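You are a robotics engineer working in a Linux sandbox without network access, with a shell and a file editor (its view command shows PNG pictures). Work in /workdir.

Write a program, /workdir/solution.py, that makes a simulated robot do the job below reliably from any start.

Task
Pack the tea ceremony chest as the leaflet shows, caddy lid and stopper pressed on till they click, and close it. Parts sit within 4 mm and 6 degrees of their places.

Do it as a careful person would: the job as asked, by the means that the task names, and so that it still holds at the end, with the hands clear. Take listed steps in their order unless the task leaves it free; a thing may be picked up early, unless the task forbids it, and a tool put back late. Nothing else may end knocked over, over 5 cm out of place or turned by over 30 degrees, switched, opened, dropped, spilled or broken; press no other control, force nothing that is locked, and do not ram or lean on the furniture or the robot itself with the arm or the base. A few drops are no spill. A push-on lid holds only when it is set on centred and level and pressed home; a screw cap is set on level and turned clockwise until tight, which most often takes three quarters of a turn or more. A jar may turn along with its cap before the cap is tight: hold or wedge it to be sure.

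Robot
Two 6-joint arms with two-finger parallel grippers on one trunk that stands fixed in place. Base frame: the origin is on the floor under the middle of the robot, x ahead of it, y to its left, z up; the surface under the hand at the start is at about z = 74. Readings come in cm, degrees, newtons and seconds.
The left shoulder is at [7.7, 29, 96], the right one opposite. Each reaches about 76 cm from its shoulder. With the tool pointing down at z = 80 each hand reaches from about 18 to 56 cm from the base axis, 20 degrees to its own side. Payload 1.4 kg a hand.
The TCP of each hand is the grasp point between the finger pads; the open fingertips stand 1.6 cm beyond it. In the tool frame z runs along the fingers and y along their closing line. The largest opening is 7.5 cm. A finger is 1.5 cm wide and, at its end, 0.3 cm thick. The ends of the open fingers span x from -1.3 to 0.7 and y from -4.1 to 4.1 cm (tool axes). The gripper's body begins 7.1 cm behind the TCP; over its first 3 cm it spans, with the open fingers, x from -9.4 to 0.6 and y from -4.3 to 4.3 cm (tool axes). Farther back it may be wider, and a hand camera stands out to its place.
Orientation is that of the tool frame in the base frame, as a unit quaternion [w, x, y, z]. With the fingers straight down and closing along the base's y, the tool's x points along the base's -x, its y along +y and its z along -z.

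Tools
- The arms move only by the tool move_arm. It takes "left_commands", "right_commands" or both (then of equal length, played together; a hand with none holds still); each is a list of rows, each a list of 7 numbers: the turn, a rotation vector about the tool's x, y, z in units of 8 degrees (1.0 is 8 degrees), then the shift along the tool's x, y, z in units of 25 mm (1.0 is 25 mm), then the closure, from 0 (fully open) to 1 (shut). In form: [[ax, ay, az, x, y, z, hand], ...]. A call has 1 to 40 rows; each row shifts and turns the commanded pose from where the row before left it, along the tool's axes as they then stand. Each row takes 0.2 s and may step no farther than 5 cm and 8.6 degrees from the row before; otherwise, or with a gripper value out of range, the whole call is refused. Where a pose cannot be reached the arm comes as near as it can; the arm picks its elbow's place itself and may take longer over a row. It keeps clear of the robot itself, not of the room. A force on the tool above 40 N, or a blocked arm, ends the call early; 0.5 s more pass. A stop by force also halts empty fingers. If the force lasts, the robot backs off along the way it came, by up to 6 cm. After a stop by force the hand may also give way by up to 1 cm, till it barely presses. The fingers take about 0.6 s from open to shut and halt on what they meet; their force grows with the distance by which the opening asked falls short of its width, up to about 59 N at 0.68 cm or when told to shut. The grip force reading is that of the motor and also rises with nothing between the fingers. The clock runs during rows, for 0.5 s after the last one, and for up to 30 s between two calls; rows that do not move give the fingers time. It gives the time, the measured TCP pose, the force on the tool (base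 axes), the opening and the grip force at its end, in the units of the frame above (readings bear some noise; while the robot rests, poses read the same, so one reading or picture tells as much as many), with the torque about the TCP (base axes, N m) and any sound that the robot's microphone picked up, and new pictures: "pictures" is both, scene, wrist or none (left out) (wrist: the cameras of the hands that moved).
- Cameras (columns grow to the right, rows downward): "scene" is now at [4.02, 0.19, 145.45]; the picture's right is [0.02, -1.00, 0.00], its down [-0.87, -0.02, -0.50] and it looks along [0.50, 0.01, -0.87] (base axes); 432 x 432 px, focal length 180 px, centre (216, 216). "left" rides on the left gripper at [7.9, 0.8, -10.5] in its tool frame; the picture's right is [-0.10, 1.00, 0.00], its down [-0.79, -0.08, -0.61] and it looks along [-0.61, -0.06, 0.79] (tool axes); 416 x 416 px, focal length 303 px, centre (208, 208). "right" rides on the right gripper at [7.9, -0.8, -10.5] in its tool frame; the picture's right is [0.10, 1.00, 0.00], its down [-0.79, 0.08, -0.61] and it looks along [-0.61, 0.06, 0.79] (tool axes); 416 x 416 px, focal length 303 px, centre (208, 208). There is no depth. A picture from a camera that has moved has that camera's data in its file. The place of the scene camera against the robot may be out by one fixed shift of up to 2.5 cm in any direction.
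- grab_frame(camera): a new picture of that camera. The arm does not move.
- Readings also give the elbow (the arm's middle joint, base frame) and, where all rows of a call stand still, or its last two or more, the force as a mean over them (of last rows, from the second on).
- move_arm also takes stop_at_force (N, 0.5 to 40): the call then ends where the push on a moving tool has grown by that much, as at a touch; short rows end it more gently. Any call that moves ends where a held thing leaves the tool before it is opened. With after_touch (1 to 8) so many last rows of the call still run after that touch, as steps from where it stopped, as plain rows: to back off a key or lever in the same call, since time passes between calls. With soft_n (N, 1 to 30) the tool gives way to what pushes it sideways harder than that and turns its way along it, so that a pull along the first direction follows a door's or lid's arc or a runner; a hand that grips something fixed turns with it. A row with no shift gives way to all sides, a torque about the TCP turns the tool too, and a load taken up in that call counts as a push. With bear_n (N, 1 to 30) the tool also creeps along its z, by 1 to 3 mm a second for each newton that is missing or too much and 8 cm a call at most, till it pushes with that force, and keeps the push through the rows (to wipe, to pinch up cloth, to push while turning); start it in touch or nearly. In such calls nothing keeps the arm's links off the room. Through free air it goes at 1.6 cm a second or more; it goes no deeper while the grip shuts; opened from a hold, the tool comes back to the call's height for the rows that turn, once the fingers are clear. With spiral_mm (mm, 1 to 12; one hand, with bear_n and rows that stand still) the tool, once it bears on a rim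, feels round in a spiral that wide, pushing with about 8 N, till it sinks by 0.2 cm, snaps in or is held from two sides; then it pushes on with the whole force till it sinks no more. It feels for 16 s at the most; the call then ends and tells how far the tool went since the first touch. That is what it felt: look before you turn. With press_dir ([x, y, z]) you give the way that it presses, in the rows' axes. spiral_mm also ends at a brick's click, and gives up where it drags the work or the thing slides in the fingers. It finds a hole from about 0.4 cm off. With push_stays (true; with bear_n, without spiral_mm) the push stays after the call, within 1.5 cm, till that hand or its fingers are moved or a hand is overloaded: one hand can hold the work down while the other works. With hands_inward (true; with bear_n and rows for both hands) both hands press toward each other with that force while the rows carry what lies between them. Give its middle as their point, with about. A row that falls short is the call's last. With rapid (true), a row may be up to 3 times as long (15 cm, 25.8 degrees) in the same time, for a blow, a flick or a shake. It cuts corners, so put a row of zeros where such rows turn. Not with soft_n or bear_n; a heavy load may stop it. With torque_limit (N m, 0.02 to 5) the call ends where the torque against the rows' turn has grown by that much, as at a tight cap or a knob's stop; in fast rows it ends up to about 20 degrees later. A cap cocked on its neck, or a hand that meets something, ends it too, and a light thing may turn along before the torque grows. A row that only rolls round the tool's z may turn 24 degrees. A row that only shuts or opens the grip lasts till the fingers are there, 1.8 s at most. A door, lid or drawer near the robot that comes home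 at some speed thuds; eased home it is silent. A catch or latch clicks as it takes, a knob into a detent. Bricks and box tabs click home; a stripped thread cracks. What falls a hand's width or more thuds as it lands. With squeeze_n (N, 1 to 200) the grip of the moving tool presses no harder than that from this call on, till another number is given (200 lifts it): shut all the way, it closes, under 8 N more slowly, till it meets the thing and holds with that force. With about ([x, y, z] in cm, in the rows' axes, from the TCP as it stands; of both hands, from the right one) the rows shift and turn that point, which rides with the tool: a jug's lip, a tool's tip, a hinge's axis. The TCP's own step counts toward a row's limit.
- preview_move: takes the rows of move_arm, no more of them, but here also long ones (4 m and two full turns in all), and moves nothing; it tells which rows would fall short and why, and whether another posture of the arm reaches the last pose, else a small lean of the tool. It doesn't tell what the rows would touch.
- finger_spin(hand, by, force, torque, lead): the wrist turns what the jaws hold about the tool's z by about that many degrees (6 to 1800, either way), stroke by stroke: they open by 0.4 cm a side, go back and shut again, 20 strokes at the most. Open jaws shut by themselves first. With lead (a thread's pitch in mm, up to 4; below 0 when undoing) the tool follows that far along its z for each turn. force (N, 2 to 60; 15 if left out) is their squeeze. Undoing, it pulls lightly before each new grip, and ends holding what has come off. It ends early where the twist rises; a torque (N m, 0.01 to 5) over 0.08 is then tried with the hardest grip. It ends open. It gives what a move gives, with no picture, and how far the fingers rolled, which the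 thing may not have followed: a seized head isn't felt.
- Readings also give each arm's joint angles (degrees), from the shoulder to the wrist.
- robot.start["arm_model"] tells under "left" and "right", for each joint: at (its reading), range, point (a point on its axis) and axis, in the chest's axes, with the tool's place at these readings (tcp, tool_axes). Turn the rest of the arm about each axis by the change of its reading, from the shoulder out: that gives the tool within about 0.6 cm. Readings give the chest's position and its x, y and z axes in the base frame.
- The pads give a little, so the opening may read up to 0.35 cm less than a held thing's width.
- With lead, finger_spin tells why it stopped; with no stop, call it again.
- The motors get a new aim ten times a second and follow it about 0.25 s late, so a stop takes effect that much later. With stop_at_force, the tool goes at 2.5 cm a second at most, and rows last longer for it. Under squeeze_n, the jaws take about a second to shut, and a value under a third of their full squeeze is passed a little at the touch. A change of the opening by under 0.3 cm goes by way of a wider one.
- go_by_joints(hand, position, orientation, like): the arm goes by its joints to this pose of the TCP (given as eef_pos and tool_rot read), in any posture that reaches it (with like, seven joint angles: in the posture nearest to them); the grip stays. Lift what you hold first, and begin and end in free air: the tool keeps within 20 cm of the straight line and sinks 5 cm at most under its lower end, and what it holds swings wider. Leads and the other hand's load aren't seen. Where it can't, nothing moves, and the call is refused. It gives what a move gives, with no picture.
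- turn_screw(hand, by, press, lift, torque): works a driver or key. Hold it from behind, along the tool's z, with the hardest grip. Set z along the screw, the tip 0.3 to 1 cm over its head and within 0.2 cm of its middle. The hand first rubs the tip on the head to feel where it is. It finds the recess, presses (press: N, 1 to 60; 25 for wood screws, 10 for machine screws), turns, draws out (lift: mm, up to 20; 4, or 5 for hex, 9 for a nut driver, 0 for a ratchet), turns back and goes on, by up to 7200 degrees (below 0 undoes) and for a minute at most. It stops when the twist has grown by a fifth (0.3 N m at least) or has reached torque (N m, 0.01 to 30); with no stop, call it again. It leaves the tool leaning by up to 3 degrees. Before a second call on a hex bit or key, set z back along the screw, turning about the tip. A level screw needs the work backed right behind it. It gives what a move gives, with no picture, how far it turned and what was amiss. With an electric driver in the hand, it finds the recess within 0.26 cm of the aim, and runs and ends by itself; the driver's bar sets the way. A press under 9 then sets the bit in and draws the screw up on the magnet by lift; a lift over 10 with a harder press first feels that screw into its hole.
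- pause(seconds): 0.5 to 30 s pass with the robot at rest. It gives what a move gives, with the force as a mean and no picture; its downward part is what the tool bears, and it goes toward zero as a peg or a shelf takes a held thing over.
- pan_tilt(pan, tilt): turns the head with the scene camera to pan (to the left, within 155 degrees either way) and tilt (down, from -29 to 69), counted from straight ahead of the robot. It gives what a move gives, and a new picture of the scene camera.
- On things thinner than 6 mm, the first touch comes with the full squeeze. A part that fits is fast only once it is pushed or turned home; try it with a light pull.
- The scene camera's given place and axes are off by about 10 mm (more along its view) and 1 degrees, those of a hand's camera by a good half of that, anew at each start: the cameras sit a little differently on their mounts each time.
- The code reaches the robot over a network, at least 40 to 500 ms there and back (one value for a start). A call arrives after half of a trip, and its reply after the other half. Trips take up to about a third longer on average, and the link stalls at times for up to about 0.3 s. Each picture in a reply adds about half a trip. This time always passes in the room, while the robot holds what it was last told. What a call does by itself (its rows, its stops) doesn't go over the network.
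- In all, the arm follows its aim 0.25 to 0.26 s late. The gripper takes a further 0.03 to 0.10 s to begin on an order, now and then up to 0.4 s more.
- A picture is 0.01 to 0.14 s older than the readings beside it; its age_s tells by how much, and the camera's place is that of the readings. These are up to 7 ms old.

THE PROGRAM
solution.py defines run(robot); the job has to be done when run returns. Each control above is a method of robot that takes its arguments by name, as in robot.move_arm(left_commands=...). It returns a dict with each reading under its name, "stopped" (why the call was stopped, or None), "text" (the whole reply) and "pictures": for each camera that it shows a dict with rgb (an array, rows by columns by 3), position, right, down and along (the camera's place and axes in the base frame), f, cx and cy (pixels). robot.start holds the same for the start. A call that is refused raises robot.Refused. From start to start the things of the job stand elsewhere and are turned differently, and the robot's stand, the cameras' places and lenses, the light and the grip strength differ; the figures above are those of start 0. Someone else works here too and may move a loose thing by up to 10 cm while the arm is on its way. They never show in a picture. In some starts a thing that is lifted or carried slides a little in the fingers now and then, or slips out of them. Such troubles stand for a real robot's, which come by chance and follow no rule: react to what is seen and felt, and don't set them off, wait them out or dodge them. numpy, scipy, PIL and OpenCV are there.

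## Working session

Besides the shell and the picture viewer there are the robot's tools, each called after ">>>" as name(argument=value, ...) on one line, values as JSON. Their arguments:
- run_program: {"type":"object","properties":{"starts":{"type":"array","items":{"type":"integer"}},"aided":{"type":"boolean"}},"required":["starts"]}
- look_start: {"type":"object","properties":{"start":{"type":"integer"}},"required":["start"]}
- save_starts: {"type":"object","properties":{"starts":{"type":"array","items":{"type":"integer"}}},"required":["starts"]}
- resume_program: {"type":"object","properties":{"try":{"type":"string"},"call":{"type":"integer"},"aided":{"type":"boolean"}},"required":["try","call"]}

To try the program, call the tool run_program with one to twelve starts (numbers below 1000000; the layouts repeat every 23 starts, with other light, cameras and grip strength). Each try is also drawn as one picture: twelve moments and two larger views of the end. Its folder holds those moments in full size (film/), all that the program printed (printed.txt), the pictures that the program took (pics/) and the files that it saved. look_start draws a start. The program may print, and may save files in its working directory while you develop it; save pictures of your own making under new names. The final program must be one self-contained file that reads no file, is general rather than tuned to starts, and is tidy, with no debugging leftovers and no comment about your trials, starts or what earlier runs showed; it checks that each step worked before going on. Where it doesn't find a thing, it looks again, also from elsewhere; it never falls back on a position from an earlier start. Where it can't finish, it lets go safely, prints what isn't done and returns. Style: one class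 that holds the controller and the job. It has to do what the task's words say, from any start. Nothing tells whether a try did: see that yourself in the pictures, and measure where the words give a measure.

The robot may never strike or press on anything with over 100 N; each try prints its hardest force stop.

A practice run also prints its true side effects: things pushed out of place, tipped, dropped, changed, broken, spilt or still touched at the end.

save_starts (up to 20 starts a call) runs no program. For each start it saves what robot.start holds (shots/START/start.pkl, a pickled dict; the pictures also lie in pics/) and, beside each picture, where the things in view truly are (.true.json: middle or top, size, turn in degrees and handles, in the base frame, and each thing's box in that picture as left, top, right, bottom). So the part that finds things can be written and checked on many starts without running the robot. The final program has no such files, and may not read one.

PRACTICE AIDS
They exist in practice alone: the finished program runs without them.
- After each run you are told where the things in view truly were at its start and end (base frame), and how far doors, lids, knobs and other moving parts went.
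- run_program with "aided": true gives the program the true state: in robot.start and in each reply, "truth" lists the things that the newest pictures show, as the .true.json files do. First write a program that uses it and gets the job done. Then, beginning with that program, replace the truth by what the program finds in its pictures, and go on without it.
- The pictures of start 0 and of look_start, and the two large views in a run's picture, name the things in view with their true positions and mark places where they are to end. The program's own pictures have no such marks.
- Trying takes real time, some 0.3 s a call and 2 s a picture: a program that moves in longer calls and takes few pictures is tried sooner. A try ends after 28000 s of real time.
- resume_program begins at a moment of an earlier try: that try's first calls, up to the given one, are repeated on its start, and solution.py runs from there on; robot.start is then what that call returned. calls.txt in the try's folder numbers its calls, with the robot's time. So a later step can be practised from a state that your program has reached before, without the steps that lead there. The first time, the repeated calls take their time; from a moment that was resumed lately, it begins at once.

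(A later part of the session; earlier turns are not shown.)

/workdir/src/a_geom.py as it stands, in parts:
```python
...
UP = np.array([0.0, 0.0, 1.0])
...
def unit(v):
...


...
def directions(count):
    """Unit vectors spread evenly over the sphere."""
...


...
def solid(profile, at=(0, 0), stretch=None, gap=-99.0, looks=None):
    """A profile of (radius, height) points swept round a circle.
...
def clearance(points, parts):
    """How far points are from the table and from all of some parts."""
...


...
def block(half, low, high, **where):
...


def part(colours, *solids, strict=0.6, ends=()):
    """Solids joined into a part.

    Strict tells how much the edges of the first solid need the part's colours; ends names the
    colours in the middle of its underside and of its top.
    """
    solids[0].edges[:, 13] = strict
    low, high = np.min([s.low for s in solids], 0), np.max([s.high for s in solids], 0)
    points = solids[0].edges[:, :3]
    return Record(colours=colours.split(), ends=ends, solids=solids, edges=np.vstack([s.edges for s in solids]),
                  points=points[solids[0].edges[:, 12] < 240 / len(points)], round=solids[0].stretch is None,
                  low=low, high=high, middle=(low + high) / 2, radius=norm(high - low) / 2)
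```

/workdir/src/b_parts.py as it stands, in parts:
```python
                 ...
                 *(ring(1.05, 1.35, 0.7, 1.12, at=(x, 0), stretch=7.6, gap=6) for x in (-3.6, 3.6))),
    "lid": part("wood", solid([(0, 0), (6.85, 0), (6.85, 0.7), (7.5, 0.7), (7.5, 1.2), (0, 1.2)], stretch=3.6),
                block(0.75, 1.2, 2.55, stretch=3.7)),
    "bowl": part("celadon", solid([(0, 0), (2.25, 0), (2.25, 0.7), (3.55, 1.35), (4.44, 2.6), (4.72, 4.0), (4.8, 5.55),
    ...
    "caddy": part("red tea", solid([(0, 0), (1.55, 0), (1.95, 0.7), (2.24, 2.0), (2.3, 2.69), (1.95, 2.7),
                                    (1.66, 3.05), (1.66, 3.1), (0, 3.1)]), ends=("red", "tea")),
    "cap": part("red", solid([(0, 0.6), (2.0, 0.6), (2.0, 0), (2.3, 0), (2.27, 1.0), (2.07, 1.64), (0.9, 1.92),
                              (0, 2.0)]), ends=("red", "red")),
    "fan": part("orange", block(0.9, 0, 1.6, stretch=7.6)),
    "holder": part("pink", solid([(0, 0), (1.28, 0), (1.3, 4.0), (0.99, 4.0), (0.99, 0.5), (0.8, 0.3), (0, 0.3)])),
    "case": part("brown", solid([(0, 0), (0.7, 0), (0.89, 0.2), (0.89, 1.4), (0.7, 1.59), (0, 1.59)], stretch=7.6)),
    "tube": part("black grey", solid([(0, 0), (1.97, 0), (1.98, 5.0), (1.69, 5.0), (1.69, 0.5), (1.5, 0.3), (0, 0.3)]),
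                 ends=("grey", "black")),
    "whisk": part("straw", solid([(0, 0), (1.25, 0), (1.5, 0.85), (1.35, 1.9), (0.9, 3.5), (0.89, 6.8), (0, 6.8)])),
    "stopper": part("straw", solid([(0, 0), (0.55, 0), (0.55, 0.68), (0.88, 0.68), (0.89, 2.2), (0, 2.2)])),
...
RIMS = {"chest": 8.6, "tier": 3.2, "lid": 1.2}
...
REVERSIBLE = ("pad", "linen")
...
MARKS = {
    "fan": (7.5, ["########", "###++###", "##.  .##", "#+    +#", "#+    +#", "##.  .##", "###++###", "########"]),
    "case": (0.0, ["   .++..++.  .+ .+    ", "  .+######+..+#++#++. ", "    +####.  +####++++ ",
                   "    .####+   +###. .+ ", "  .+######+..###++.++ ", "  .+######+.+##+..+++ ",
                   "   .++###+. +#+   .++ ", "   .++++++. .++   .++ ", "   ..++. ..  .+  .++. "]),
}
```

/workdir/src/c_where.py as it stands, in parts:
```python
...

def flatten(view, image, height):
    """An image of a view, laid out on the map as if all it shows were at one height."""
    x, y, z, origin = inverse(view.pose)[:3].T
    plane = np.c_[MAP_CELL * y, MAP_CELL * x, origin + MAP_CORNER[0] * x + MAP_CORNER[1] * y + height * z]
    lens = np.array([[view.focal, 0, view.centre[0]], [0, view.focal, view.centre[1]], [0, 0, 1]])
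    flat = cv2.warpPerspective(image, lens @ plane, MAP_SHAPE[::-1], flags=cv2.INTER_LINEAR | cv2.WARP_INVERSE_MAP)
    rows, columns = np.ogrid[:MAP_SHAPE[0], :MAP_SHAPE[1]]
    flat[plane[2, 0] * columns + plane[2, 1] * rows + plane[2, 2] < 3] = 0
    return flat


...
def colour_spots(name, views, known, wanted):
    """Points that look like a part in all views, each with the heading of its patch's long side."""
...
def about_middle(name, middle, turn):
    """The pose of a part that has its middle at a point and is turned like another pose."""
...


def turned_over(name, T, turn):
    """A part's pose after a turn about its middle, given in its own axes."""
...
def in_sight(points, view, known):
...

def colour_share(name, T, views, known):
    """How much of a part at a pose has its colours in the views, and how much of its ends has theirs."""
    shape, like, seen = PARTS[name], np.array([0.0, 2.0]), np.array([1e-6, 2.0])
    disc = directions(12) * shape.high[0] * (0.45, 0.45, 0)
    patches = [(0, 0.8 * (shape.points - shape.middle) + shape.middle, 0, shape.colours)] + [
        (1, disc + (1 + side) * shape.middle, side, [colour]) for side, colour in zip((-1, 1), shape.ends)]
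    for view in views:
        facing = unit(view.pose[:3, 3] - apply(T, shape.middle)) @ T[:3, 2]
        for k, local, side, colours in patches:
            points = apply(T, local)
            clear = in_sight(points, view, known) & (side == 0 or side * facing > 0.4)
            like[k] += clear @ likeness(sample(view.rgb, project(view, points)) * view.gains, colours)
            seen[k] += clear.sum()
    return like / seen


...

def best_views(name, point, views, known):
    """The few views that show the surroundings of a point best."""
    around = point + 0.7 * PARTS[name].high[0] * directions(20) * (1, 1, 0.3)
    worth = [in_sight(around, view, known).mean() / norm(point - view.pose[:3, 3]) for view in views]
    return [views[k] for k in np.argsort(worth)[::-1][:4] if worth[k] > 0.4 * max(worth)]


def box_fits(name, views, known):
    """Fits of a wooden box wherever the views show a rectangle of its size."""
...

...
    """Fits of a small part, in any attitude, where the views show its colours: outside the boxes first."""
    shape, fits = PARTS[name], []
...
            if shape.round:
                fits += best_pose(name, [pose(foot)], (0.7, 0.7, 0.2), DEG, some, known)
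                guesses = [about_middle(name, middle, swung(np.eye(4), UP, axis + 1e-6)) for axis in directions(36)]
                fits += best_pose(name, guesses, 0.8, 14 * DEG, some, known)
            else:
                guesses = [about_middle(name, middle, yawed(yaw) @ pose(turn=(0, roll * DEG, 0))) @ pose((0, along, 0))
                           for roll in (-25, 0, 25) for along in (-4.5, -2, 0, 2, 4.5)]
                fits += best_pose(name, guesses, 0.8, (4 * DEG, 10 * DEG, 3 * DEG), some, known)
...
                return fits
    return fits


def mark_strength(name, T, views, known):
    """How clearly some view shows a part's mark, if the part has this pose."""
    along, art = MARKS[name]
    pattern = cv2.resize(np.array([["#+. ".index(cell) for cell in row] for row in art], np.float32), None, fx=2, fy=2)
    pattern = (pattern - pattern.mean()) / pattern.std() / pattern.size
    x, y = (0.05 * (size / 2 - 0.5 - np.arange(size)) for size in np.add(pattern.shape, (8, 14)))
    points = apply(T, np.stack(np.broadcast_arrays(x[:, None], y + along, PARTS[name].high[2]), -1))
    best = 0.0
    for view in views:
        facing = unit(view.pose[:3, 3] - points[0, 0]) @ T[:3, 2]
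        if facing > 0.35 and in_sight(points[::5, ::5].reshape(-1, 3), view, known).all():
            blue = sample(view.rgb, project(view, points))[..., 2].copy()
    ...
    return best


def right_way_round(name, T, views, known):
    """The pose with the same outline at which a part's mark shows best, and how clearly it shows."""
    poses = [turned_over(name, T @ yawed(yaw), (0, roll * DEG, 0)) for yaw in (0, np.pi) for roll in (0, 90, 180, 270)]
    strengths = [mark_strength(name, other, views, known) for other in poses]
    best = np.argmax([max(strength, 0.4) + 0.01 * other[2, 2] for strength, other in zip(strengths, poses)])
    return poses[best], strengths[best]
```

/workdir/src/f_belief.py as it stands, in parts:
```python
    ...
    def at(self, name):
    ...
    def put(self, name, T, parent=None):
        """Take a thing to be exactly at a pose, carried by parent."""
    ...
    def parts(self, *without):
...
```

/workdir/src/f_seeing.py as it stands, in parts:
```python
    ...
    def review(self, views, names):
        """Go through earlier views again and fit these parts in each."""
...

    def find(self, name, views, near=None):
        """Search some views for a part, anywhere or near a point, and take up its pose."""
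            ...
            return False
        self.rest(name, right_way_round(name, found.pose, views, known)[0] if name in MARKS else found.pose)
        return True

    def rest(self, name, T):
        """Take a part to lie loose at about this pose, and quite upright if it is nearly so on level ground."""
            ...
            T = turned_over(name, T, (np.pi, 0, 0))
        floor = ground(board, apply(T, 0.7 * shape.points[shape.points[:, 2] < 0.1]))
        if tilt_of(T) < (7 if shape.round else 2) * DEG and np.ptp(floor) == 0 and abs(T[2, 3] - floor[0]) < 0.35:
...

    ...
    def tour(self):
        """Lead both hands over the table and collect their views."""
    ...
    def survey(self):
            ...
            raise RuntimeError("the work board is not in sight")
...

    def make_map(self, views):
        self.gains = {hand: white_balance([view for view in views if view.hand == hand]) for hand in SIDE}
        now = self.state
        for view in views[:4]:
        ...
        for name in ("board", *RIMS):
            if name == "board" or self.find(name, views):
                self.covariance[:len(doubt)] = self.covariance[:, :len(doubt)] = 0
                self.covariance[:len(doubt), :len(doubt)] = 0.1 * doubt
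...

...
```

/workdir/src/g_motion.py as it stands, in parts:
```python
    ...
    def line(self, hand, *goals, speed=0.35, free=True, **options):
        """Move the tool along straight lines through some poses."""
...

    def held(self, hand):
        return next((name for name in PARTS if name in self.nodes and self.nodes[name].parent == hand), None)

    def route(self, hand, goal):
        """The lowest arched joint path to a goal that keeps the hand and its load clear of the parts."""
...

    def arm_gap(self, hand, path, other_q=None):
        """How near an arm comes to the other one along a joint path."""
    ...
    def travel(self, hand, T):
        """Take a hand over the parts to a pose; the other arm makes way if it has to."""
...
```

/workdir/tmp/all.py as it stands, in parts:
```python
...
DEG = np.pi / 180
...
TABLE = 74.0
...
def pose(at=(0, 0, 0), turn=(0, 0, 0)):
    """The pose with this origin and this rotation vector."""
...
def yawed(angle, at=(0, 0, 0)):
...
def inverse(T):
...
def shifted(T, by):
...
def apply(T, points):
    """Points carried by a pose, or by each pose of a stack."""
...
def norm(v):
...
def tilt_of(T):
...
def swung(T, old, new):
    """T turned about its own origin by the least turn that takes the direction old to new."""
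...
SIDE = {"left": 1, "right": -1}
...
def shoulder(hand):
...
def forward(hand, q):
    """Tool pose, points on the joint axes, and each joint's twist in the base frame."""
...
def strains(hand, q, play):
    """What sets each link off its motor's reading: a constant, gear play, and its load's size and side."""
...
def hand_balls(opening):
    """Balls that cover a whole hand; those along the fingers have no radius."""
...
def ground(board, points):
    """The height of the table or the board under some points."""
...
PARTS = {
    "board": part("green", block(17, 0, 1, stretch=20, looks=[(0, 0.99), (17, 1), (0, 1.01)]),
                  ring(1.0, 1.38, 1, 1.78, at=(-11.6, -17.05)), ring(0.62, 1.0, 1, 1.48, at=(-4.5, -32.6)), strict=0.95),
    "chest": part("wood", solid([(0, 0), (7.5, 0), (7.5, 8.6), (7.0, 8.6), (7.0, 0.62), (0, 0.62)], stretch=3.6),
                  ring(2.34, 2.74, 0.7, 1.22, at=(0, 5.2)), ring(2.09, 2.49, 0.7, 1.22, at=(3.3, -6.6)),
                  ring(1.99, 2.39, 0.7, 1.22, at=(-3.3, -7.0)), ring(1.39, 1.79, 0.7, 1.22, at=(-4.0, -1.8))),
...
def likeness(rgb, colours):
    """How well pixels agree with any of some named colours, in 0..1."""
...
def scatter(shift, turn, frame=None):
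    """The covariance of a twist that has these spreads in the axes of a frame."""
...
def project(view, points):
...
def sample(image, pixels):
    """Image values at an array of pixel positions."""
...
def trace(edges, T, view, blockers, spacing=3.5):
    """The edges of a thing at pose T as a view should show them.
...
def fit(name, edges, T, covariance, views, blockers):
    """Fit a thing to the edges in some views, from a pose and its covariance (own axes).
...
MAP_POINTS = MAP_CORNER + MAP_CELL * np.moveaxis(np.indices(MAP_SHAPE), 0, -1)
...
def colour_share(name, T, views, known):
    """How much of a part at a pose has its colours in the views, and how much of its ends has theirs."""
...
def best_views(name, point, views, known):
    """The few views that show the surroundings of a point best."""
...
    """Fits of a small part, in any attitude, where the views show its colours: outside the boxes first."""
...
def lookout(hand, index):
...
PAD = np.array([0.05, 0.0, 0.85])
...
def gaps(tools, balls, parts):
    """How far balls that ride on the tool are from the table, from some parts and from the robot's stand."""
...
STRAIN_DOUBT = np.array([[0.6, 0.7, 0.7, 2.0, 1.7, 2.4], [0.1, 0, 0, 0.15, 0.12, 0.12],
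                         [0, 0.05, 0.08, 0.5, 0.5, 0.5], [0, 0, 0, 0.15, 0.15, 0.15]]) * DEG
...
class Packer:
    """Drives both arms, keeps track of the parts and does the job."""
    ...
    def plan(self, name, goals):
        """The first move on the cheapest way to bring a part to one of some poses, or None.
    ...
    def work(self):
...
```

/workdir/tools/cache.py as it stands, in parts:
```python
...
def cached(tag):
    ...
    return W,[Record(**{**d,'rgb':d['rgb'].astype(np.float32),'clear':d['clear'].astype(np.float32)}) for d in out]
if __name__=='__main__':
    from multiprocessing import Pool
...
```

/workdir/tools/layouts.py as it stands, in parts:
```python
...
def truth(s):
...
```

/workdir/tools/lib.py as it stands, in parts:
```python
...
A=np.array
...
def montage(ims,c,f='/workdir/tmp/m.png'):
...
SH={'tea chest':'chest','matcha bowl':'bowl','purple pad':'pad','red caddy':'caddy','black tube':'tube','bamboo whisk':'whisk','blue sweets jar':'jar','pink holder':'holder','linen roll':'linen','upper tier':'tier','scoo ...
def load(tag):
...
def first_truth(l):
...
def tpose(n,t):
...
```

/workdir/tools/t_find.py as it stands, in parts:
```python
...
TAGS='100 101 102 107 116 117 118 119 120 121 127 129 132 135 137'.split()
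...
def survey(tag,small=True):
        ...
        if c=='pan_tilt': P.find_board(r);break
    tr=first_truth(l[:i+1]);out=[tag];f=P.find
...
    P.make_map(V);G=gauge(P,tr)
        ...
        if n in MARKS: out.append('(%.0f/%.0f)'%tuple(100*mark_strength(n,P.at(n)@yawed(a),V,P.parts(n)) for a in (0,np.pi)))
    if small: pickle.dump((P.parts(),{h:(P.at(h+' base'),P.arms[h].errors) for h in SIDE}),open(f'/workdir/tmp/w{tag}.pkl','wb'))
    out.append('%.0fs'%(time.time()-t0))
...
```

```bash
cd /workdir && cat > tools/t_small.py <<'E'
from cache import *
import lib
def crop(v,n,T,W,S=200):
    m=apply(T,PARTS[n].middle);d=norm(m-v.pose[:3,3]);u=project(v,m);s=S/2/(PARTS[n].radius*v.focal/d*1.15)
    im=cv2.warpAffine(v.rgb,A([[s,0,S/2-s*u[0]],[0,s,S/2-s*u[1]]]),(S,S),flags=cv2.INTER_CUBIC).clip(0,255).astype(np.uint8)[:,:,::-1].copy()
    t=trace(PARTS[n].edges,T,v,{**W,n:T},2.5)
    for p,o in zip((t.pixels-u)*s+S/2,t.outline): x,y=p.round().astype(int);im[y:y+2,x:x+2]=(255,0,255) if o else (255,255,0)
    return im[::-1,::-1].copy()
def one(a):
    tag,n=a.split(':');W0,V=cached(tag);W=pickle.load(open(f'/workdir/tmp/w{tag}.pkl','rb'))[0];G=W0['chest']@inverse(W['chest']);tr=first_truth(load(tag)[:18])
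    if G[0,0]<0: G=W0['chest']@yawed(np.pi)@inverse(W['chest'])
    K={k:W0.get(k,G@W[k]) for k in list(PARTS)[:list(PARTS).index(n)]};m=A(tr[n]['centre'])+np.r_[W0['chest'][:2,3]-tr['chest']['centre'][:2],0]
    F=small_fits(n,V,K,(abs(MAP_POINTS-K["board"][:2,3]-(5,0))<(28,62)).all(-1));F.sort(key=lambda f:-f.score);e=[norm(apply(f.pose,PARTS[n].middle)-m) for f in F]
    good=[f for f,x in zip(F,e) if x<1.5][:1];bad=[f for f,x in zip(F,e) if x>3][:1];ims=[];o=a+' T%d '%tr[n]['tilt']
    for g,lab in ((good,'good'),(bad,'bad')):
        c=[]
        for f in g:
            c=[crop(v,n,f.pose,K) for v in best_views(n,apply(f.pose,PARTS[n].middle),V,K)[:3]];o+='%s s%.2f m%.2f n%d sh%.2f col%s t%.0f e%.1f| '%(lab,f.score,f.match,f.count,f.share,colour_share(n,f.pose,best_views(n,f.pose[:3,3],V,K),K),tilt_of(f.pose)/DEG,norm(apply(f.pose,PARTS[n].middle)-m))
        ims+=c+[np.zeros((9,9,3),np.uint8)]*(3-len(c))
    return o,ims
if __name__=='__main__':
    from multiprocessing import Pool
    R=Pool(2).map(one,[t+':'+a.split(':')[1] for a in sys.argv[1:] for t in (TAGS if a[0]==':' else a.split(':')[:1])]);print('\n'.join(r[0] for r in R));montage([i for r in R[:7] for i in r[1]],6)
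E
cd tools; python t_small.py 116:whisk 119:whisk 120:whisk 127:whisk 135:linen 102:tube 107:case; python -c "
from layouts import *
for s in (0,1,3,7): print([(t['size'],t['yaw']) for n,t in truth(s).items() if n in ('scoop case','folded hand fan')])"
```

```text
116:whisk T0 good s0.55 m0.58 n188 sh1.00 col[0.75 1.  ] t0 e0.2| bad s0.45 m0.54 n89 sh0.47 col[0.97 1.  ] t95 e45.9| 
119:whisk T0 good s0.57 m0.60 n221 sh1.00 col[0.91 1.  ] t0 e0.1| 
120:whisk T0 good s0.48 m0.51 n206 sh1.00 col[0.76 1.  ] t0 e0.4| bad s0.46 m0.68 n37 sh0.38 col[0.89 1.  ] t80 e68.9| 
127:whisk T95 good s0.41 m0.50 n63 sh0.92 col[0.56 1.  ] t93 e0.1| bad s0.52 m0.68 n61 sh0.44 col[0.62 1.  ] t79 e72.4| 
135:linen T90 good s0.49 m0.52 n183 sh1.00 col[0.88 1.  ] t91 e0.6| bad s0.52 m0.61 n92 sh0.93 col[0.98 1.  ] t150 e66.4| 
102:tube T0 good s0.53 m0.54 n376 sh0.86 col[0.63 1.  ] t0 e0.0| bad s0.61 m0.64 n94 sh0.61 col[0.99 1.  ] t101 e51.2| 
107:case T7 good s0.65 m0.68 n308 sh1.00 col[0.74 1.  ] t20 e0.2| 
[([17.0, 1.8, 1.7], 78.0), ([17.0, 1.8, 1.6], -90.0)]
[([17.0, 1.8, 1.7], -90.0), ([17.0, 1.8, 1.6], -99.0)]
[([17.0, 1.8, 1.7], 83.0), ([17.0, 1.8, 1.6], -91.0)]
[([17.0, 1.8, 1.7], 70.0), ([17.0, 1.8, 1.6], -90.0)]
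```

View /workdir/tmp/m.png

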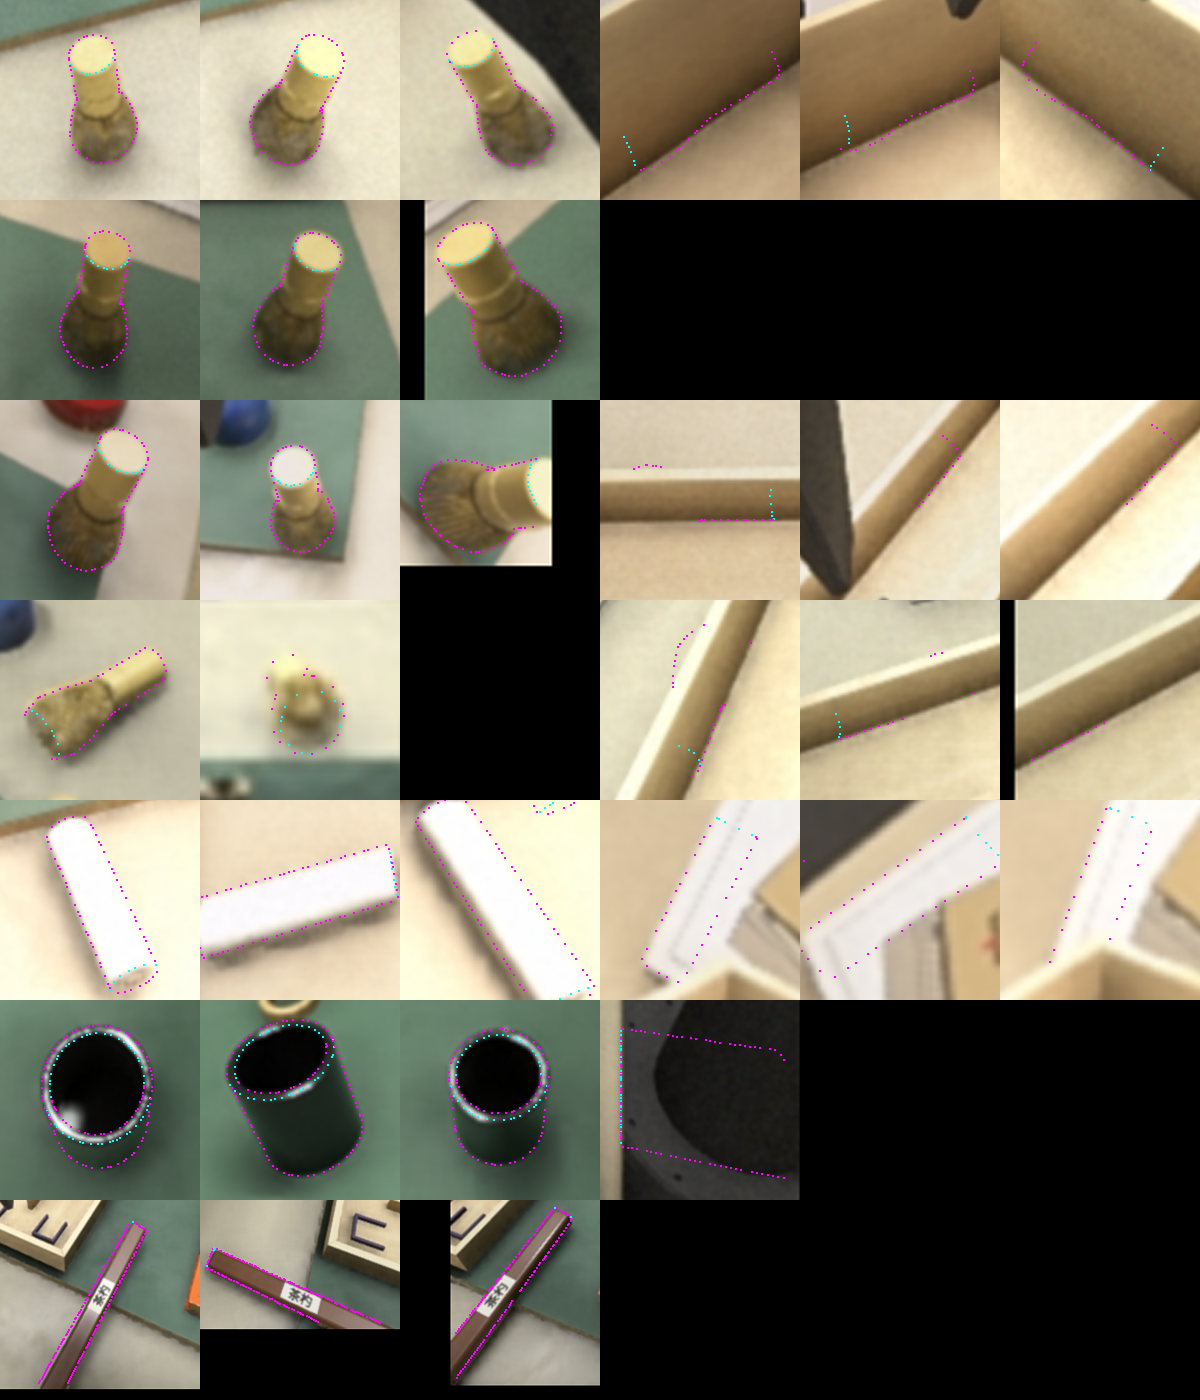

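```bash
cd /workdir && python - <<'E'
def sub(f,a,b):
    s=open(f).read();assert a in s,(f,a);open(f,'w').write(s.replace(a,b))
f='src/a_geom.py'
sub(f,'''def part(colours, *solids, strict=0.6, ends=()):
    """Solids joined into a part.

    Strict tells how much the edges of the first solid need the part's colours; ends names the
    colours in the middle of its underside and of its top.
    """''','''def patch(colours, middle, size, normal):
    """A piece of a part's surface that has telling colours."""
    return Record(colours=colours.split(), points=middle + directions(12) * size, normal=np.array(normal))


def ends(under, over, height):
    return [patch(under, (0, 0, 0), (0.9, 0.9, 0), -UP), patch(over, (0, 0, height), (0.9, 0.9, 0), UP)]


def part(colours, *solids, strict=0.6, patches=()):
    """Solids joined into a part; strict tells how much the edges of the first one need its colours."""''')
sub(f,"ends=ends, solids=solids, edges","patches=patches, solids=solids, edges")
f='src/b_parts.py'
sub(f,'ends=("red", "tea")','patches=ends("red", "tea", 3.1)');sub(f,'ends=("red", "red")','patches=ends("red", "red", 2.0)');sub(f,'ends=("grey", "black")','patches=ends("grey", "black", 5.0)')
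sub(f,'''block(0.9, 0, 1.6, stretch=7.6)),''','''block(0.9, 0, 1.6, stretch=7.6), strict=0.3, patches=[
        patch("wood straw" if x and y > 0 else "orange", (0.9 * x, y, 0.8 + 0.8 * z), (0, 1.6, 0), (x, 0, z))
        for y in (-5.5, 5.5) for x, z in ((1, 0), (-1, 0), (0, 1), (0, -1))]),''')
sub(f,"(0.7, 1.59), (0, 1.59)], stretch=7.6)),","(0.7, 1.59), (0, 1.59)], stretch=7.6),\n                 block(0.67, 1.5, 1.62, stretch=0.85, looks=[(0, 1.61), (0.67, 1.62), (0, 1.63)])),")
sub(f,"solid([(0, 0), (1.25, 0), (1.5, 0.85), (1.35, 1.9), (0.9, 3.5), (0.89, 6.8), (0, 6.8)])),","solid([(0, 0), (1.0, 0), (1.35, 0.35), (1.5, 0.95), (1.35, 1.9), (0.9, 3.5), (0.89, 6.8),\n                                  (0, 6.8)]), strict=0.35),")
f='src/c_where.py'
s=open(f).read();a=s.index('def colour_share');b=s.index('def best_views')
s=s[:a]+'''def colour_shares(name, T, views, known):
    """How much of a part at a pose has its colours in the views, how much of its patches, and of its surroundings."""
    shape, like, seen = PARTS[name], np.array([0.0, 2.0, 0.0]), np.array([1e-6, 2.0, 1e-6])
    for view in views:
        lines, sight = trace(shape.solids[0].edges, T, view, {name: T}), unit(view.pose[:3, 3] - apply(T, shape.middle))
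        probes = [(2, (lines.pixels + 6 * lines.normal)[lines.outline], shape.colours)]
        for k, local, colours in [(0, 0.8 * (shape.points - shape.middle) + shape.middle, shape.colours)] + [
                (1, piece.points, piece.colours) for piece in shape.patches if sight @ T[:3, :3] @ piece.normal > 0.4]:
            points = apply(T, local)
            probes.append((k, project(view, points[in_sight(points, view, known)]), colours))
        for k, pixels, colours in probes:
            like[k] += likeness(sample(view.rgb, pixels) * view.gains, colours).sum()
            seen[k] += len(pixels)
    return like / seen


def credit(name, found, views, known):
    """How much speaks for a fit: its edges and colours, that it is in plain sight, and that it rests on something."""
    body, patches, around = colour_shares(name, found.pose, views, known)
    gap = abs(clearance(apply(found.pose, PARTS[name].points), known).min())
    factors = [0.5 + 1.5 * body, 1 if name in MARKS else 0.55 + 0.7 * patches, 1.15 - 0.6 * around,
               0.45 + 0.7 * found.share, 1.2 - 0.5 * gap, 1 if name in REVERSIBLE else 1.8 + found.pose[2, 2]]
    return (found.match + 0.4 * found.detail) * found.count / (found.count + 15) * np.clip(factors, 0.55, 1).prod()


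def best_pose(name, guesses, shift, turn, views, known):
    """Fit a resting part from several guesses, and the best of them again."""
    shape, fits = PARTS[name], []
    for keep, narrow in ((5, 1.0), (3, 0.5), (1, 0.25)):
        spread = scatter(shift, turn, pose(shape.middle)) * narrow ** 2
        fits = [found for found in (fit(name, shape.edges, T, spread, views, known) for T in guesses) if found]
        for found in fits:
            found.score = credit(name, found, views, known)
        fits = sorted(fits, key=lambda found: -found.score)[:keep]
        guesses = [found.pose for found in fits]
        if len(guesses) == 5 and shape.round:
            guesses.append(turned_over(name, guesses[0], (np.pi, 0, 0)))
    return fits


'''+s[b:]
s=s.replace('''            if any(found.score > 0.55 for found in fits):
                return fits
    return fits''','''            if any(found.score > 0.62 for found in fits):
                break
        if any(found.score > 0.4 for found in fits):
            break
    return fits''')
a=s.index('def right_way_round')
s=s[:a]+'''def right_way_round(name, T, views, known):
    """Among the poses with the same outline, the one that suits a part's mark and patches best."""
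    poses = [turned_over(name, T @ yawed(yaw), (0, roll * DEG, 0)) for yaw in (0, np.pi) for roll in (0, 90, 180, 270)]
    return max(poses, key=lambda other: max(mark_strength(name, other, views, known), 0.4) + 0.01 * other[2, 2]
               + colour_shares(name, other, views, known)[1])


'''
open(f,'w').write(s)
sub('src/f_seeing.py','colour_share(','colour_shares(');sub('src/f_seeing.py','views, known)[0] if name in MARKS','views, known) if name in MARKS')
sub('tools/t_small.py','colour_share(','colour_shares(')
E
cd tools; python edgestat.py case,whisk,caddy,cap,lid,tube,linen; echo; python t_small.py 120:whisk 127:whisk 135:linen 102:tube 107:case 101:case 117:fan
```

```text
caddy 0: o 1.6 0.1 out f45[-1,-2]; o 2.0 0.7 out f35[-3,-3]; o 2.3 2.7 out f61[+1,-8]; o 2.3 2.7 in f84[-1,-2]; o 1.7 3.0 out f90[-1,+3]; o 1.7 3.1 out f89[-1,-2]; o 1.7 3.1 in f79[-1,-1]; | 1.5 f62[-3,+0]; 
cap 0: o 2.3 0.1 out f58[-1,-1]; o 2.1 1.6 out f85[-3,-3]; o 2.1 1.6 in f71[-4,+7]; 
case 0: E 0.9 0.2 out f56[-7,+4]; o 0.9 0.2 out f54[-3,+1]; o 0.9 1.4 out f67[-3,+1]; | 0.0 f42[-18,+2]; | 1.5 f47[-14,-5]; 
case 1: E 0.7 1.6 out f88[+2,+16]; o 0.7 1.6 out f88[-1,+3]; 
lid 0: E 6.9 0.1 out f28[-10,-37]; E 7.5 0.7 out f76[-1,+38]; E 7.5 1.2 out f95[-1,+1]; E 7.5 1.2 in f94[+2,-3]; o 7.5 0.7 out f92[-4,+24]; o 7.5 1.2 in f95[-0,-7]; o 7.5 1.2 out f96[-1,-0]; 
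lid 1: E 0.8 1.2 out f91[-1,+10]; E 0.8 2.6 in f95[+1,-4]; E 0.8 2.6 out f40[-4,+1]; o 0.8 1.2 out f84[-6,-3]; o 0.8 2.6 in f97[+1,-4]; o 0.8 2.6 out f67[-2,-4]; | 1.5 f72[-1,-0]; 
linen 0: o 0.9 0.1 out f70[-2,+11]; o 0.9 6.0 out f92[+0,+2]; o 0.9 6.0 in f92[+1,-6]; | 1.5 f78[+1,-0]; | 3.0 f76[+1,+0]; | 4.5 f74[+0,+0]; 
tube 0: o 2.0 0.1 out f84[-1,+4]; o 2.0 5.0 out f64[+1,-13]; o 2.0 5.0 in f47[+2,+20]; o 1.7 5.0 in f55[-2,+0]; o 1.7 5.0 out f64[-1,+2]; | 1.5 f62[-5,+0]; | 3.0 f63[-4,+0]; | 4.5 f70[-3,-0]; 
whisk 0: o 1.4 0.4 out f62[+3,-6]; o 1.5 1.0 out f87[-2,-8]; o 0.9 6.8 in f81[-1,-2]; o 0.9 6.8 out f71[-0,+2]; | 1.5 f83[-0,-3]; | 3.0 f84[+4,+1]; | 4.5 f77[+0,+0]; | 6.0 f75[-1,-0]; 
120:whisk T0 good s0.61 m0.63 n200 sh1.00 col[0.74 1.   0.  ] t0 e0.4| bad s0.25 m0.29 n100 sh0.91 col[0.39 1.   0.24] t97 e48.8| 
127:whisk T95 good s0.36 m0.48 n48 sh0.89 col[0.5 1.  0. ] t83 e0.3| bad s0.40 m0.51 n95 sh0.64 col[0.52 1.   0.05] t102 e73.0| 
135:linen T90 good s0.49 m0.51 n179 sh1.00 col[0.88 1.   0.15] t92 e0.6| bad s0.51 m0.63 n67 sh1.00 col[0.75 1.   0.24] t88 e63.0| 
102:tube T0 good s0.53 m0.54 n376 sh0.86 col[0.63 1.   0.25] t0 e0.0| bad s0.43 m0.64 n94 sh0.61 col[0.99 1.   0.57] t101 e51.2| 
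107:case T7 good s0.63 m0.64 n476 sh0.86 col[0.7 1.  0. ] t7 e0.3| 
101:case T0 good s0.64 m0.66 n361 sh1.00 col[0.61 1.   0.  ] t11 e0.2| 
117:fan T90 good s0.56 m0.54 n351 sh0.99 col[0.45 0.45 0.04] t33 e1.4| bad s0.15 m0.43 n269 sh1.00 col[0.11 0.49 0.  ] t24 e62.0| 
```

View /workdir/tmp/m.png

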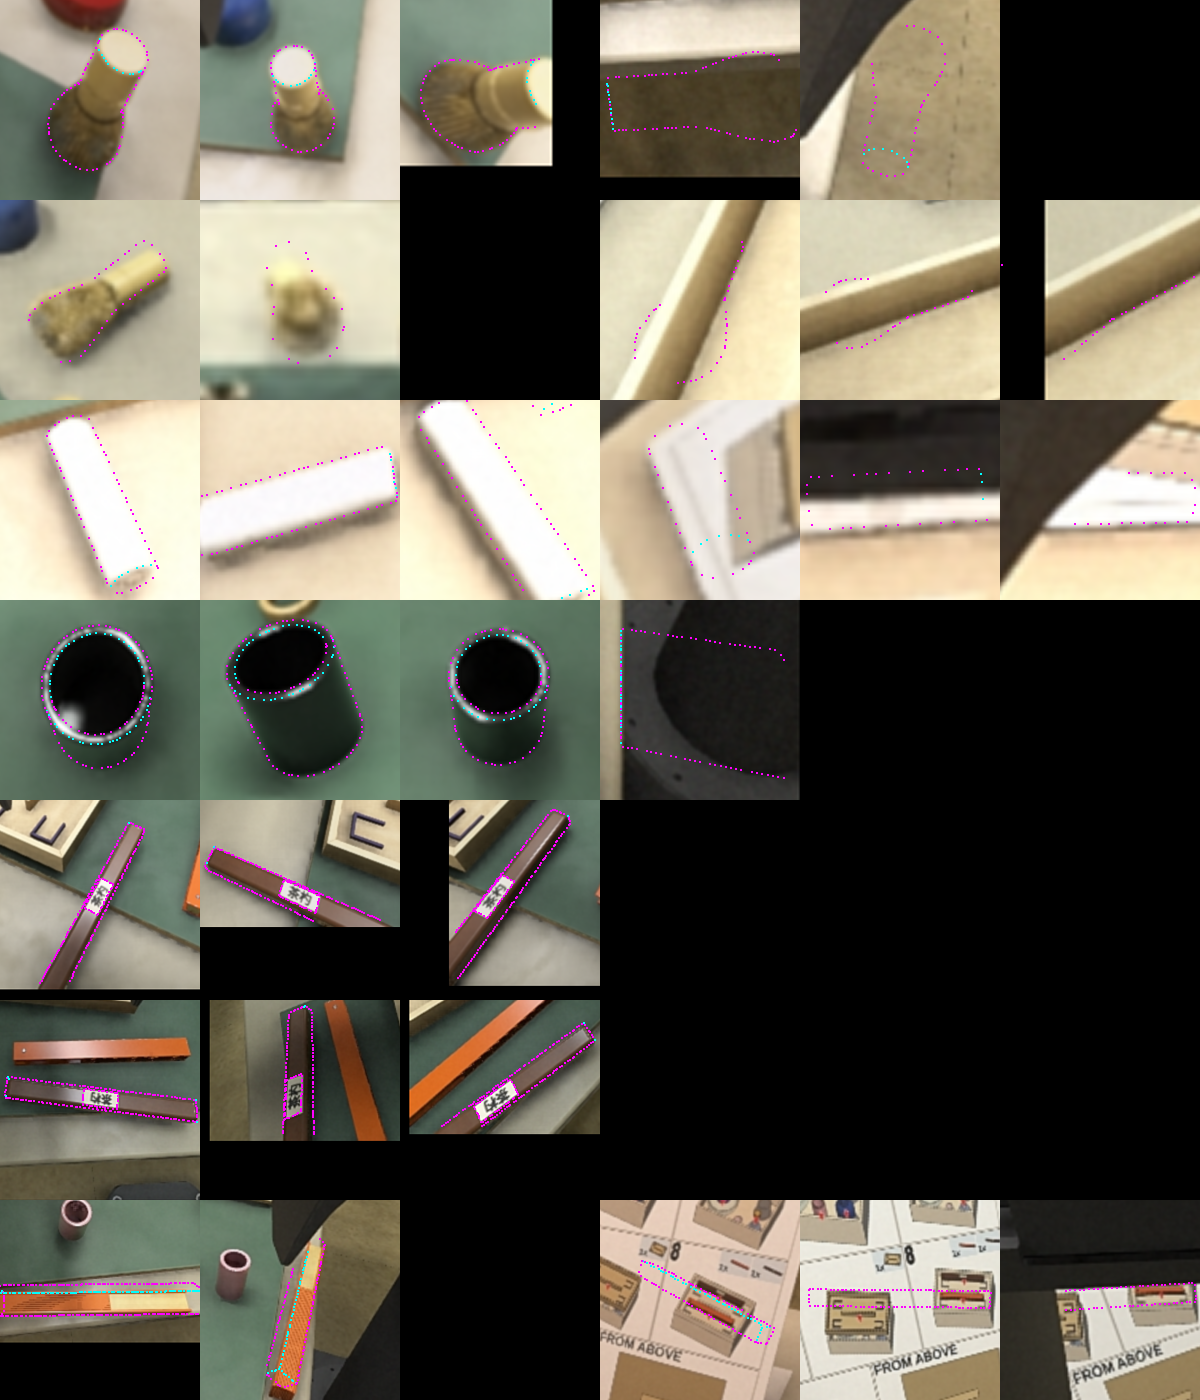

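```bash
cd /workdir && cat > tools/sub.py <<'E'
import os;os.chdir('/workdir/src')
def sub(f,a,b):
    s=open(f).read();assert s.count(a)>=1,(f,a);open(f,'w').write(s.replace(a,b))
def between(f,a,b,new):
    s=open(f).read();i=s.index(a);j=s.index(b,i+1) if b else len(s);open(f,'w').write(s[:i]+new+s[j:])
E
PYTHONPATH=tools python - <<'E'
from sub import *
f='b_parts.py'
sub(f,"stretch=7.6), strict=0.3, patches","stretch=7.6), patches")
sub(f,"solid([(0, 0), (0.7, 0), (0.89, 0.2), (0.89, 1.4), (0.7, 1.59), (0, 1.59)], stretch=7.6)","solid([(0, 0), (0.66, 0), (0.86, 0.22), (0.86, 1.44), (0.66, 1.66), (0, 1.66)], stretch=7.57)")
sub(f,"block(0.67, 1.5, 1.62, stretch=0.85, looks=[(0, 1.61), (0.67, 1.62), (0, 1.63)])","block(0.66, 1.5, 1.69, stretch=0.87, looks=[(0, 1.68), (0.66, 1.69), (0, 1.7)])")
sub(f,"(6.85, 0.7), (7.5, 0.7), (7.5, 1.2), (0, 1.2)], stretch=3.6),\n                block(0.75, 1.2, 2.55","(6.85, 0.95), (7.5, 0.95), (7.5, 1.2), (0, 1.2)], stretch=3.6),\n                block(0.74, 1.2, 2.52")
sub(f,"(1.97, 0), (1.98, 5.0)","(1.95, 0), (1.96, 5.0)")
f='c_where.py'
between(f,"def small_fits","def mark_strength",'''def small_fits(name, views, known, wanted):
    """The best fit of a small part at each place where the views show its colours: outside the boxes first."""
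    shape, fits = PARTS[name], []
    for masked in (known, {other: T for other, T in known.items() if other not in (*RIMS, "bowl")}):
        for point, yaw in colour_spots(name, views, masked, wanted):
            column = np.linspace((*point[:2], TABLE + 14), (*point[:2], TABLE), 281)
            foot, some = column[np.argmax(clearance(column, known) < 0.02)], best_views(name, point, views, known)
            middle = np.r_[point[:2], max(foot[2] + min(shape.high[0], shape.middle[2]), point[2] - 1.5)]
            slides = [pose((0, along, 0)) for along in ((0,) if shape.round else (-4.5, -2.2, 0, 2.2, 4.5))]
            turns = ([swung(np.eye(4), UP, axis + 1e-6) for axis in directions(36)] if shape.round
                     else [yawed(yaw) @ pose(turn=(0, roll * DEG, 0)) for roll in (-25, 0, 25)])
            upright = best_pose(name, [yawed(yaw, foot) @ slide for slide in slides],
                                (0.7, 0.7, 0.2), (DEG, DEG, 3 * DEG), some, known)
            leaning = best_pose(name, [about_middle(name, middle, turn) @ slide for turn in turns for slide in slides],
                                0.8, 14 * DEG if shape.round else (4 * DEG, 10 * DEG, 3 * DEG), some, known)
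            for found in leaning:
                found.score -= 0.03
            fits += sorted(upright + leaning, key=lambda found: found.score)[-1:]
            if name in MARKS and upright + leaning:
                fits[-1].pose = right_way_round(name, fits[-1].pose, views, known)
                fits[-1].score += 0.3 * (mark_strength(name, fits[-1].pose, views, known) - 0.6)
            if fits and fits[-1].score > SURE + 0.05:
                break
        if any(found.score > 0.35 for found in fits):
            break
    return fits


''')
sub(f,"\n\ndef flatten(","\n# A fit with this score needs no second look.\nSURE = 0.56\n\n\ndef flatten(")
f='f_seeing.py'
between(f,"    def find(self","    def rest(",'''    def candidates(self, name, views, near=None, within=16):
        """Fits of a part in some views, anywhere on the table or near a point; the best one first."""
        if name in RIMS:
            fits = box_fits(name, views, self.parts(name, *self.contents(name)))
        else:
            wanted = (abs(MAP_POINTS - self.at("board")[:2, 3] - (5, 0)) < (28, 62)).all(-1)
            fits = small_fits(name, views, self.parts(name), wanted & (near is None or norm(MAP_POINTS - near[:2]) < within))
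        return sorted((found for found in fits if found.score > 0.2), key=lambda found: -found.score)

    def accept(self, name, fits, least):
        """Take up the best of some fits, if it is good enough."""
        good = [found for found in fits if found.score > least]
        if good:
            self.rest(name, max(good, key=lambda found: found.score).pose)
        return bool(good)

''')
sub(f,'''        floor = ground(''','''        if name == "chest" and T[0, 0] < 0:
            T = T @ yawed(np.pi)
        floor = ground(''')
sub(f,'''self.find(name, views):
                self.covariance[:len''','''self.accept(name, self.candidates(name, views), 0.4):
                self.covariance[:len''')
sub(f,'''                self.find(name, views)
''','''                self.accept(name, self.candidates(name, views), SURE)
''')
sub(f,'''        self.make_map(views)
''','''        self.make_map(views)
        for name in PARTS:
            if name not in self.nodes and not self.examine(name, views):
                self.search(name)
''')
between(f,"    def search(",None,'''    def inspect(self, name, point, spread, distances):
        """Views of the surroundings of a point from three sides."""
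        views = []
        for _ in range(3):
            for hand in sorted(SIDE, key=lambda hand: norm(point - shoulder(hand))):
                eyes = [view.pose[:3, 3] for view in views]
                if self.watch(hand, point + directions(40) * (spread, spread, 0), name, distances, eyes):
                    views += self.look(hand)
                    break
        self.review(views, list(self.parts(name)))
        return views

    def examine(self, name, views, near=None):
        """Find a part in some views, with a close look at each place that leaves doubt."""
        fits = []
        for found in self.candidates(name, views, near)[:3]:
            point = apply(found.pose, PARTS[name].middle)
            fits += [found] if found.score > SURE else self.candidates(name, self.inspect(name, point, 2, (19, 23, 28)), point, 7)
            if self.accept(name, fits, SURE):
                return True
        return self.accept(name, fits, 0.42)

    def search(self, name):
        """Find a part that is not where it was: near that place first, then all over the table."""
        if name in self.nodes:
            near = np.r_[self.at(name)[:2, 3], TABLE + 3]
            if self.examine(name, self.inspect(name, near, 9, (30, 36)), near):
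                return
        for hand in SIDE:
            self.travel(hand, lookout(hand, 2))
        views = self.tour()
        self.review(views, list(self.parts(name)))
        if not self.examine(name, views):
            raise RuntimeError("the %s is nowhere to be seen" % name)

''')
open('f_belief.py','a').write('''    def contents(self, carrier):
        return [name for name in PARTS if name in self.nodes and self.nodes[name].parent == carrier]

    def held(self, hand):
        return next(iter(self.contents(hand)), None)

''')
between('g_motion.py',"    def held(","    def route(","")
sub('../tools/t_find.py',"f=P.find\n    if not small: P.find=lambda n,v:n in RIMS and f(n,v)","f=P.candidates\n    if not small: P.candidates=lambda n,v:f(n,v) if n in RIMS else []")
E
cat > tools/t_plan.py <<'E'
from lib import *
import lib,layouts,io,contextlib
class Fake:
    class Refused(Exception): pass
    def __init__(s): s.start=pickle.load(open('/workdir/shots/0/start.pkl','rb'))
def world(s):
    tr={SH[n]:t for n,t in layouts.truth(s).items() if n in SH};W={};b=tr['board']
    if 'holder' not in tr: tr['holder']=dict(centre=[64,25,76],tilt=0,yaw=0,foot_top_z=[74])
    if 'tube' not in tr: tr['tube']=dict(centre=[57.1,-27.5,77],tilt=0,yaw=0,foot_top_z=[75])
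    for n in PARTS:
        t=tr[n];T=tpose(n,t)
        if t['tilt']:
            if not PARTS[n].round: c=[about_middle(n,A(t['centre']),yawed((t['yaw']+90)*DEG)@pose(turn=t['tilt']*DEG*A([np.sin(a),np.cos(a),0]))) for a in np.arange(0,360,3)*DEG]
            elif t['tilt']>60: c=[about_middle(n,A(t['centre']),yawed((t['yaw']%180-90)*DEG)@pose(turn=(0,t['tilt']*DEG,0)))]
            else: c=[about_middle(n,A(t['centre']),yawed(a)@pose(turn=(0,t['tilt']*DEG,0))) for a in np.arange(0,360,10)*DEG]
            T=max(c,key=lambda T:clearance(apply(T,PARTS[n].points),{'board':W['board']}).min())
        W[n]=T
    return W
class Sim(Packer):
    rows=0;worst=(9,'')
    def survey(s):
        for h in SIDE: s.anchor(h);s.put(h+' base',pose((s.rng.normal()*.9,0,0))@s.at(h+' base'));s.arms[h].errors[0]=s.rng.normal(size=6)*STRAIN_DOUBT[0]
        for n,T in s.W.items(): s.put(n,T,None if n=='board' else 'board')
    def anchor(s,h): s.arms[h].lost=False
    def look(s,*h): s.rows+=3*len(h);return []
    def confirm(s,*a): return True
    def press(s,*a): return True
    def seat(s,h,n,tool,e): s.line(h,tool);return True
    def search(s,n): s.out.append('SEARCH')
    def rake(s,n):
        s.out.append('RAKE');s.quiet=1;Packer.rake(s,n);s.quiet=0;T=s.at(n);s.put(n,shifted(T,-5*unit((T[:3,3]-shoulder('right'))*[1,1,0])),'board');return False
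    quiet=0
    def follow(s,paths,free=True,rest=0,**o):
        for h,p in paths.items():
            s.rows+=len(p)+5;n=s.held(h)
            T=A([s.at(h+' base')@forward(h,q+(strains(h,q,np.zeros(6))*s.arms[h].errors[:4]).sum(0))[0] for q in p]);g=gaps(T,hand_balls(s.state.opening[h]),s.parts(n)).min()
            if g<-.12 and not s.quiet: s.out.append('HIT%.1f'%g)
            if n and not s.quiet:
                g=clearance(apply(T@s.nodes[n].local,PARTS[n].points),s.parts(n,*s.contents(n))).min()
                if g<-.2: s.out.append('PHIT%.1f'%g)
            a=s.arm_gap(h,p[::2])
            if a<0.5: s.out.append('ARM%.1f'%a)
            s.state.q[h]=p[-1];s.state.strains[h]=strains(h,p[-1],np.zeros(6))
            if not n: s.state.opening[h]=s.arms[h].opening
    def send(s,c,**o): s.rows+=6;return {},True
    def set_opening(s,h,o): s.rows+=10;s.arms[h].opening=o;s.state.opening[h]=o or s.w
    def pick(s,n,plan):
        s.w=plan.width;G=plan.tool;T=s.at(n)@G
        s.out.append('%s%s:%.1f/%.0f'%(plan.hand[0].upper(),n[:4],apply(G,PAD)[2],np.arctan2(-G[2,0],-G[2,2])/DEG)+('' if plan.last else '>'));return Packer.pick(s,n,plan)
    def watch(s,*a,**k):
        r=Packer.watch(s,*a,**k)
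        if not r: s.out.append('NOWATCH')
        return r
def one(a):
    a=int(a);P=Sim(Fake());P.W=world(a%23);P.rng=np.random.default_rng(a);P.out=[];t=time.time();lib.print=lambda *x:P.out.append('\n   !'+' '.join(map(str,x)))
    try: P.work()
    except Exception as e:
        import traceback;P.out.append('\n   FAIL '+(str(e) if isinstance(e,RuntimeError) else traceback.format_exc()[-700:]))
    o=[x for k,x in enumerate(P.out) if x not in P.out[max(0,k-3):k]]
    if 'brief' in os.environ: o=[x for k,x in enumerate(o) if ':' not in x or '>' in x or '!' in x or 'FAIL' in x or (k+1<len(o) and ':' not in o[k+1])]
    return '%d chest%s sim%.0fs cpu%.0fs '%(a,P.at('chest')[:2,3].round(),P.rows*.2,time.time()-t)+' '.join(o)
if __name__=='__main__':
    from multiprocessing import Pool
    for o in Pool(2).imap(one,sys.argv[1:] or range(23)): print(o,flush=True)
E
cd tools; timeout 500 python t_plan.py 0 7
```

```text
0 chest[39. -1.] sim629s cpu14s Llid:2.2/10 Rches:7.0/15 Rtube:3.7/-10 NOWATCH Rbowl:4.7/15 Lhold:3.3/5 Rjar:4.8/5 NOWATCH Rstop:1.7/25 Rpad:1.0/15 Rwhis:5.8/15 Rcadd:2.3/15 Rline:4.8/5 Rcap:1.0/10 Ltier:1.7/15 Lfan:1.1/5 NOWATCH Lcase:1.1/15 Llid:2.2/15
7 chest[39. -1.] sim663s cpu16s Rlid:2.2/10 Lches:7.0/15 Rtube:3.7/-10 NOWATCH Rbowl:4.7/15 Lhold:3.3/5 Rjar:4.8/5 NOWATCH Rstop:1.7/10 Rpad:1.0/40> Rpad:1.0/15 Rwhis:5.8/10 Rcadd:2.3/15 Rline:4.8/0 Rcap:1.0/10 Ltier:1.7/15 Lfan:1.1/15 Lcase:1.0/0> Lcase:1.1/5 NOWATCH Rlid:2.2/15
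```

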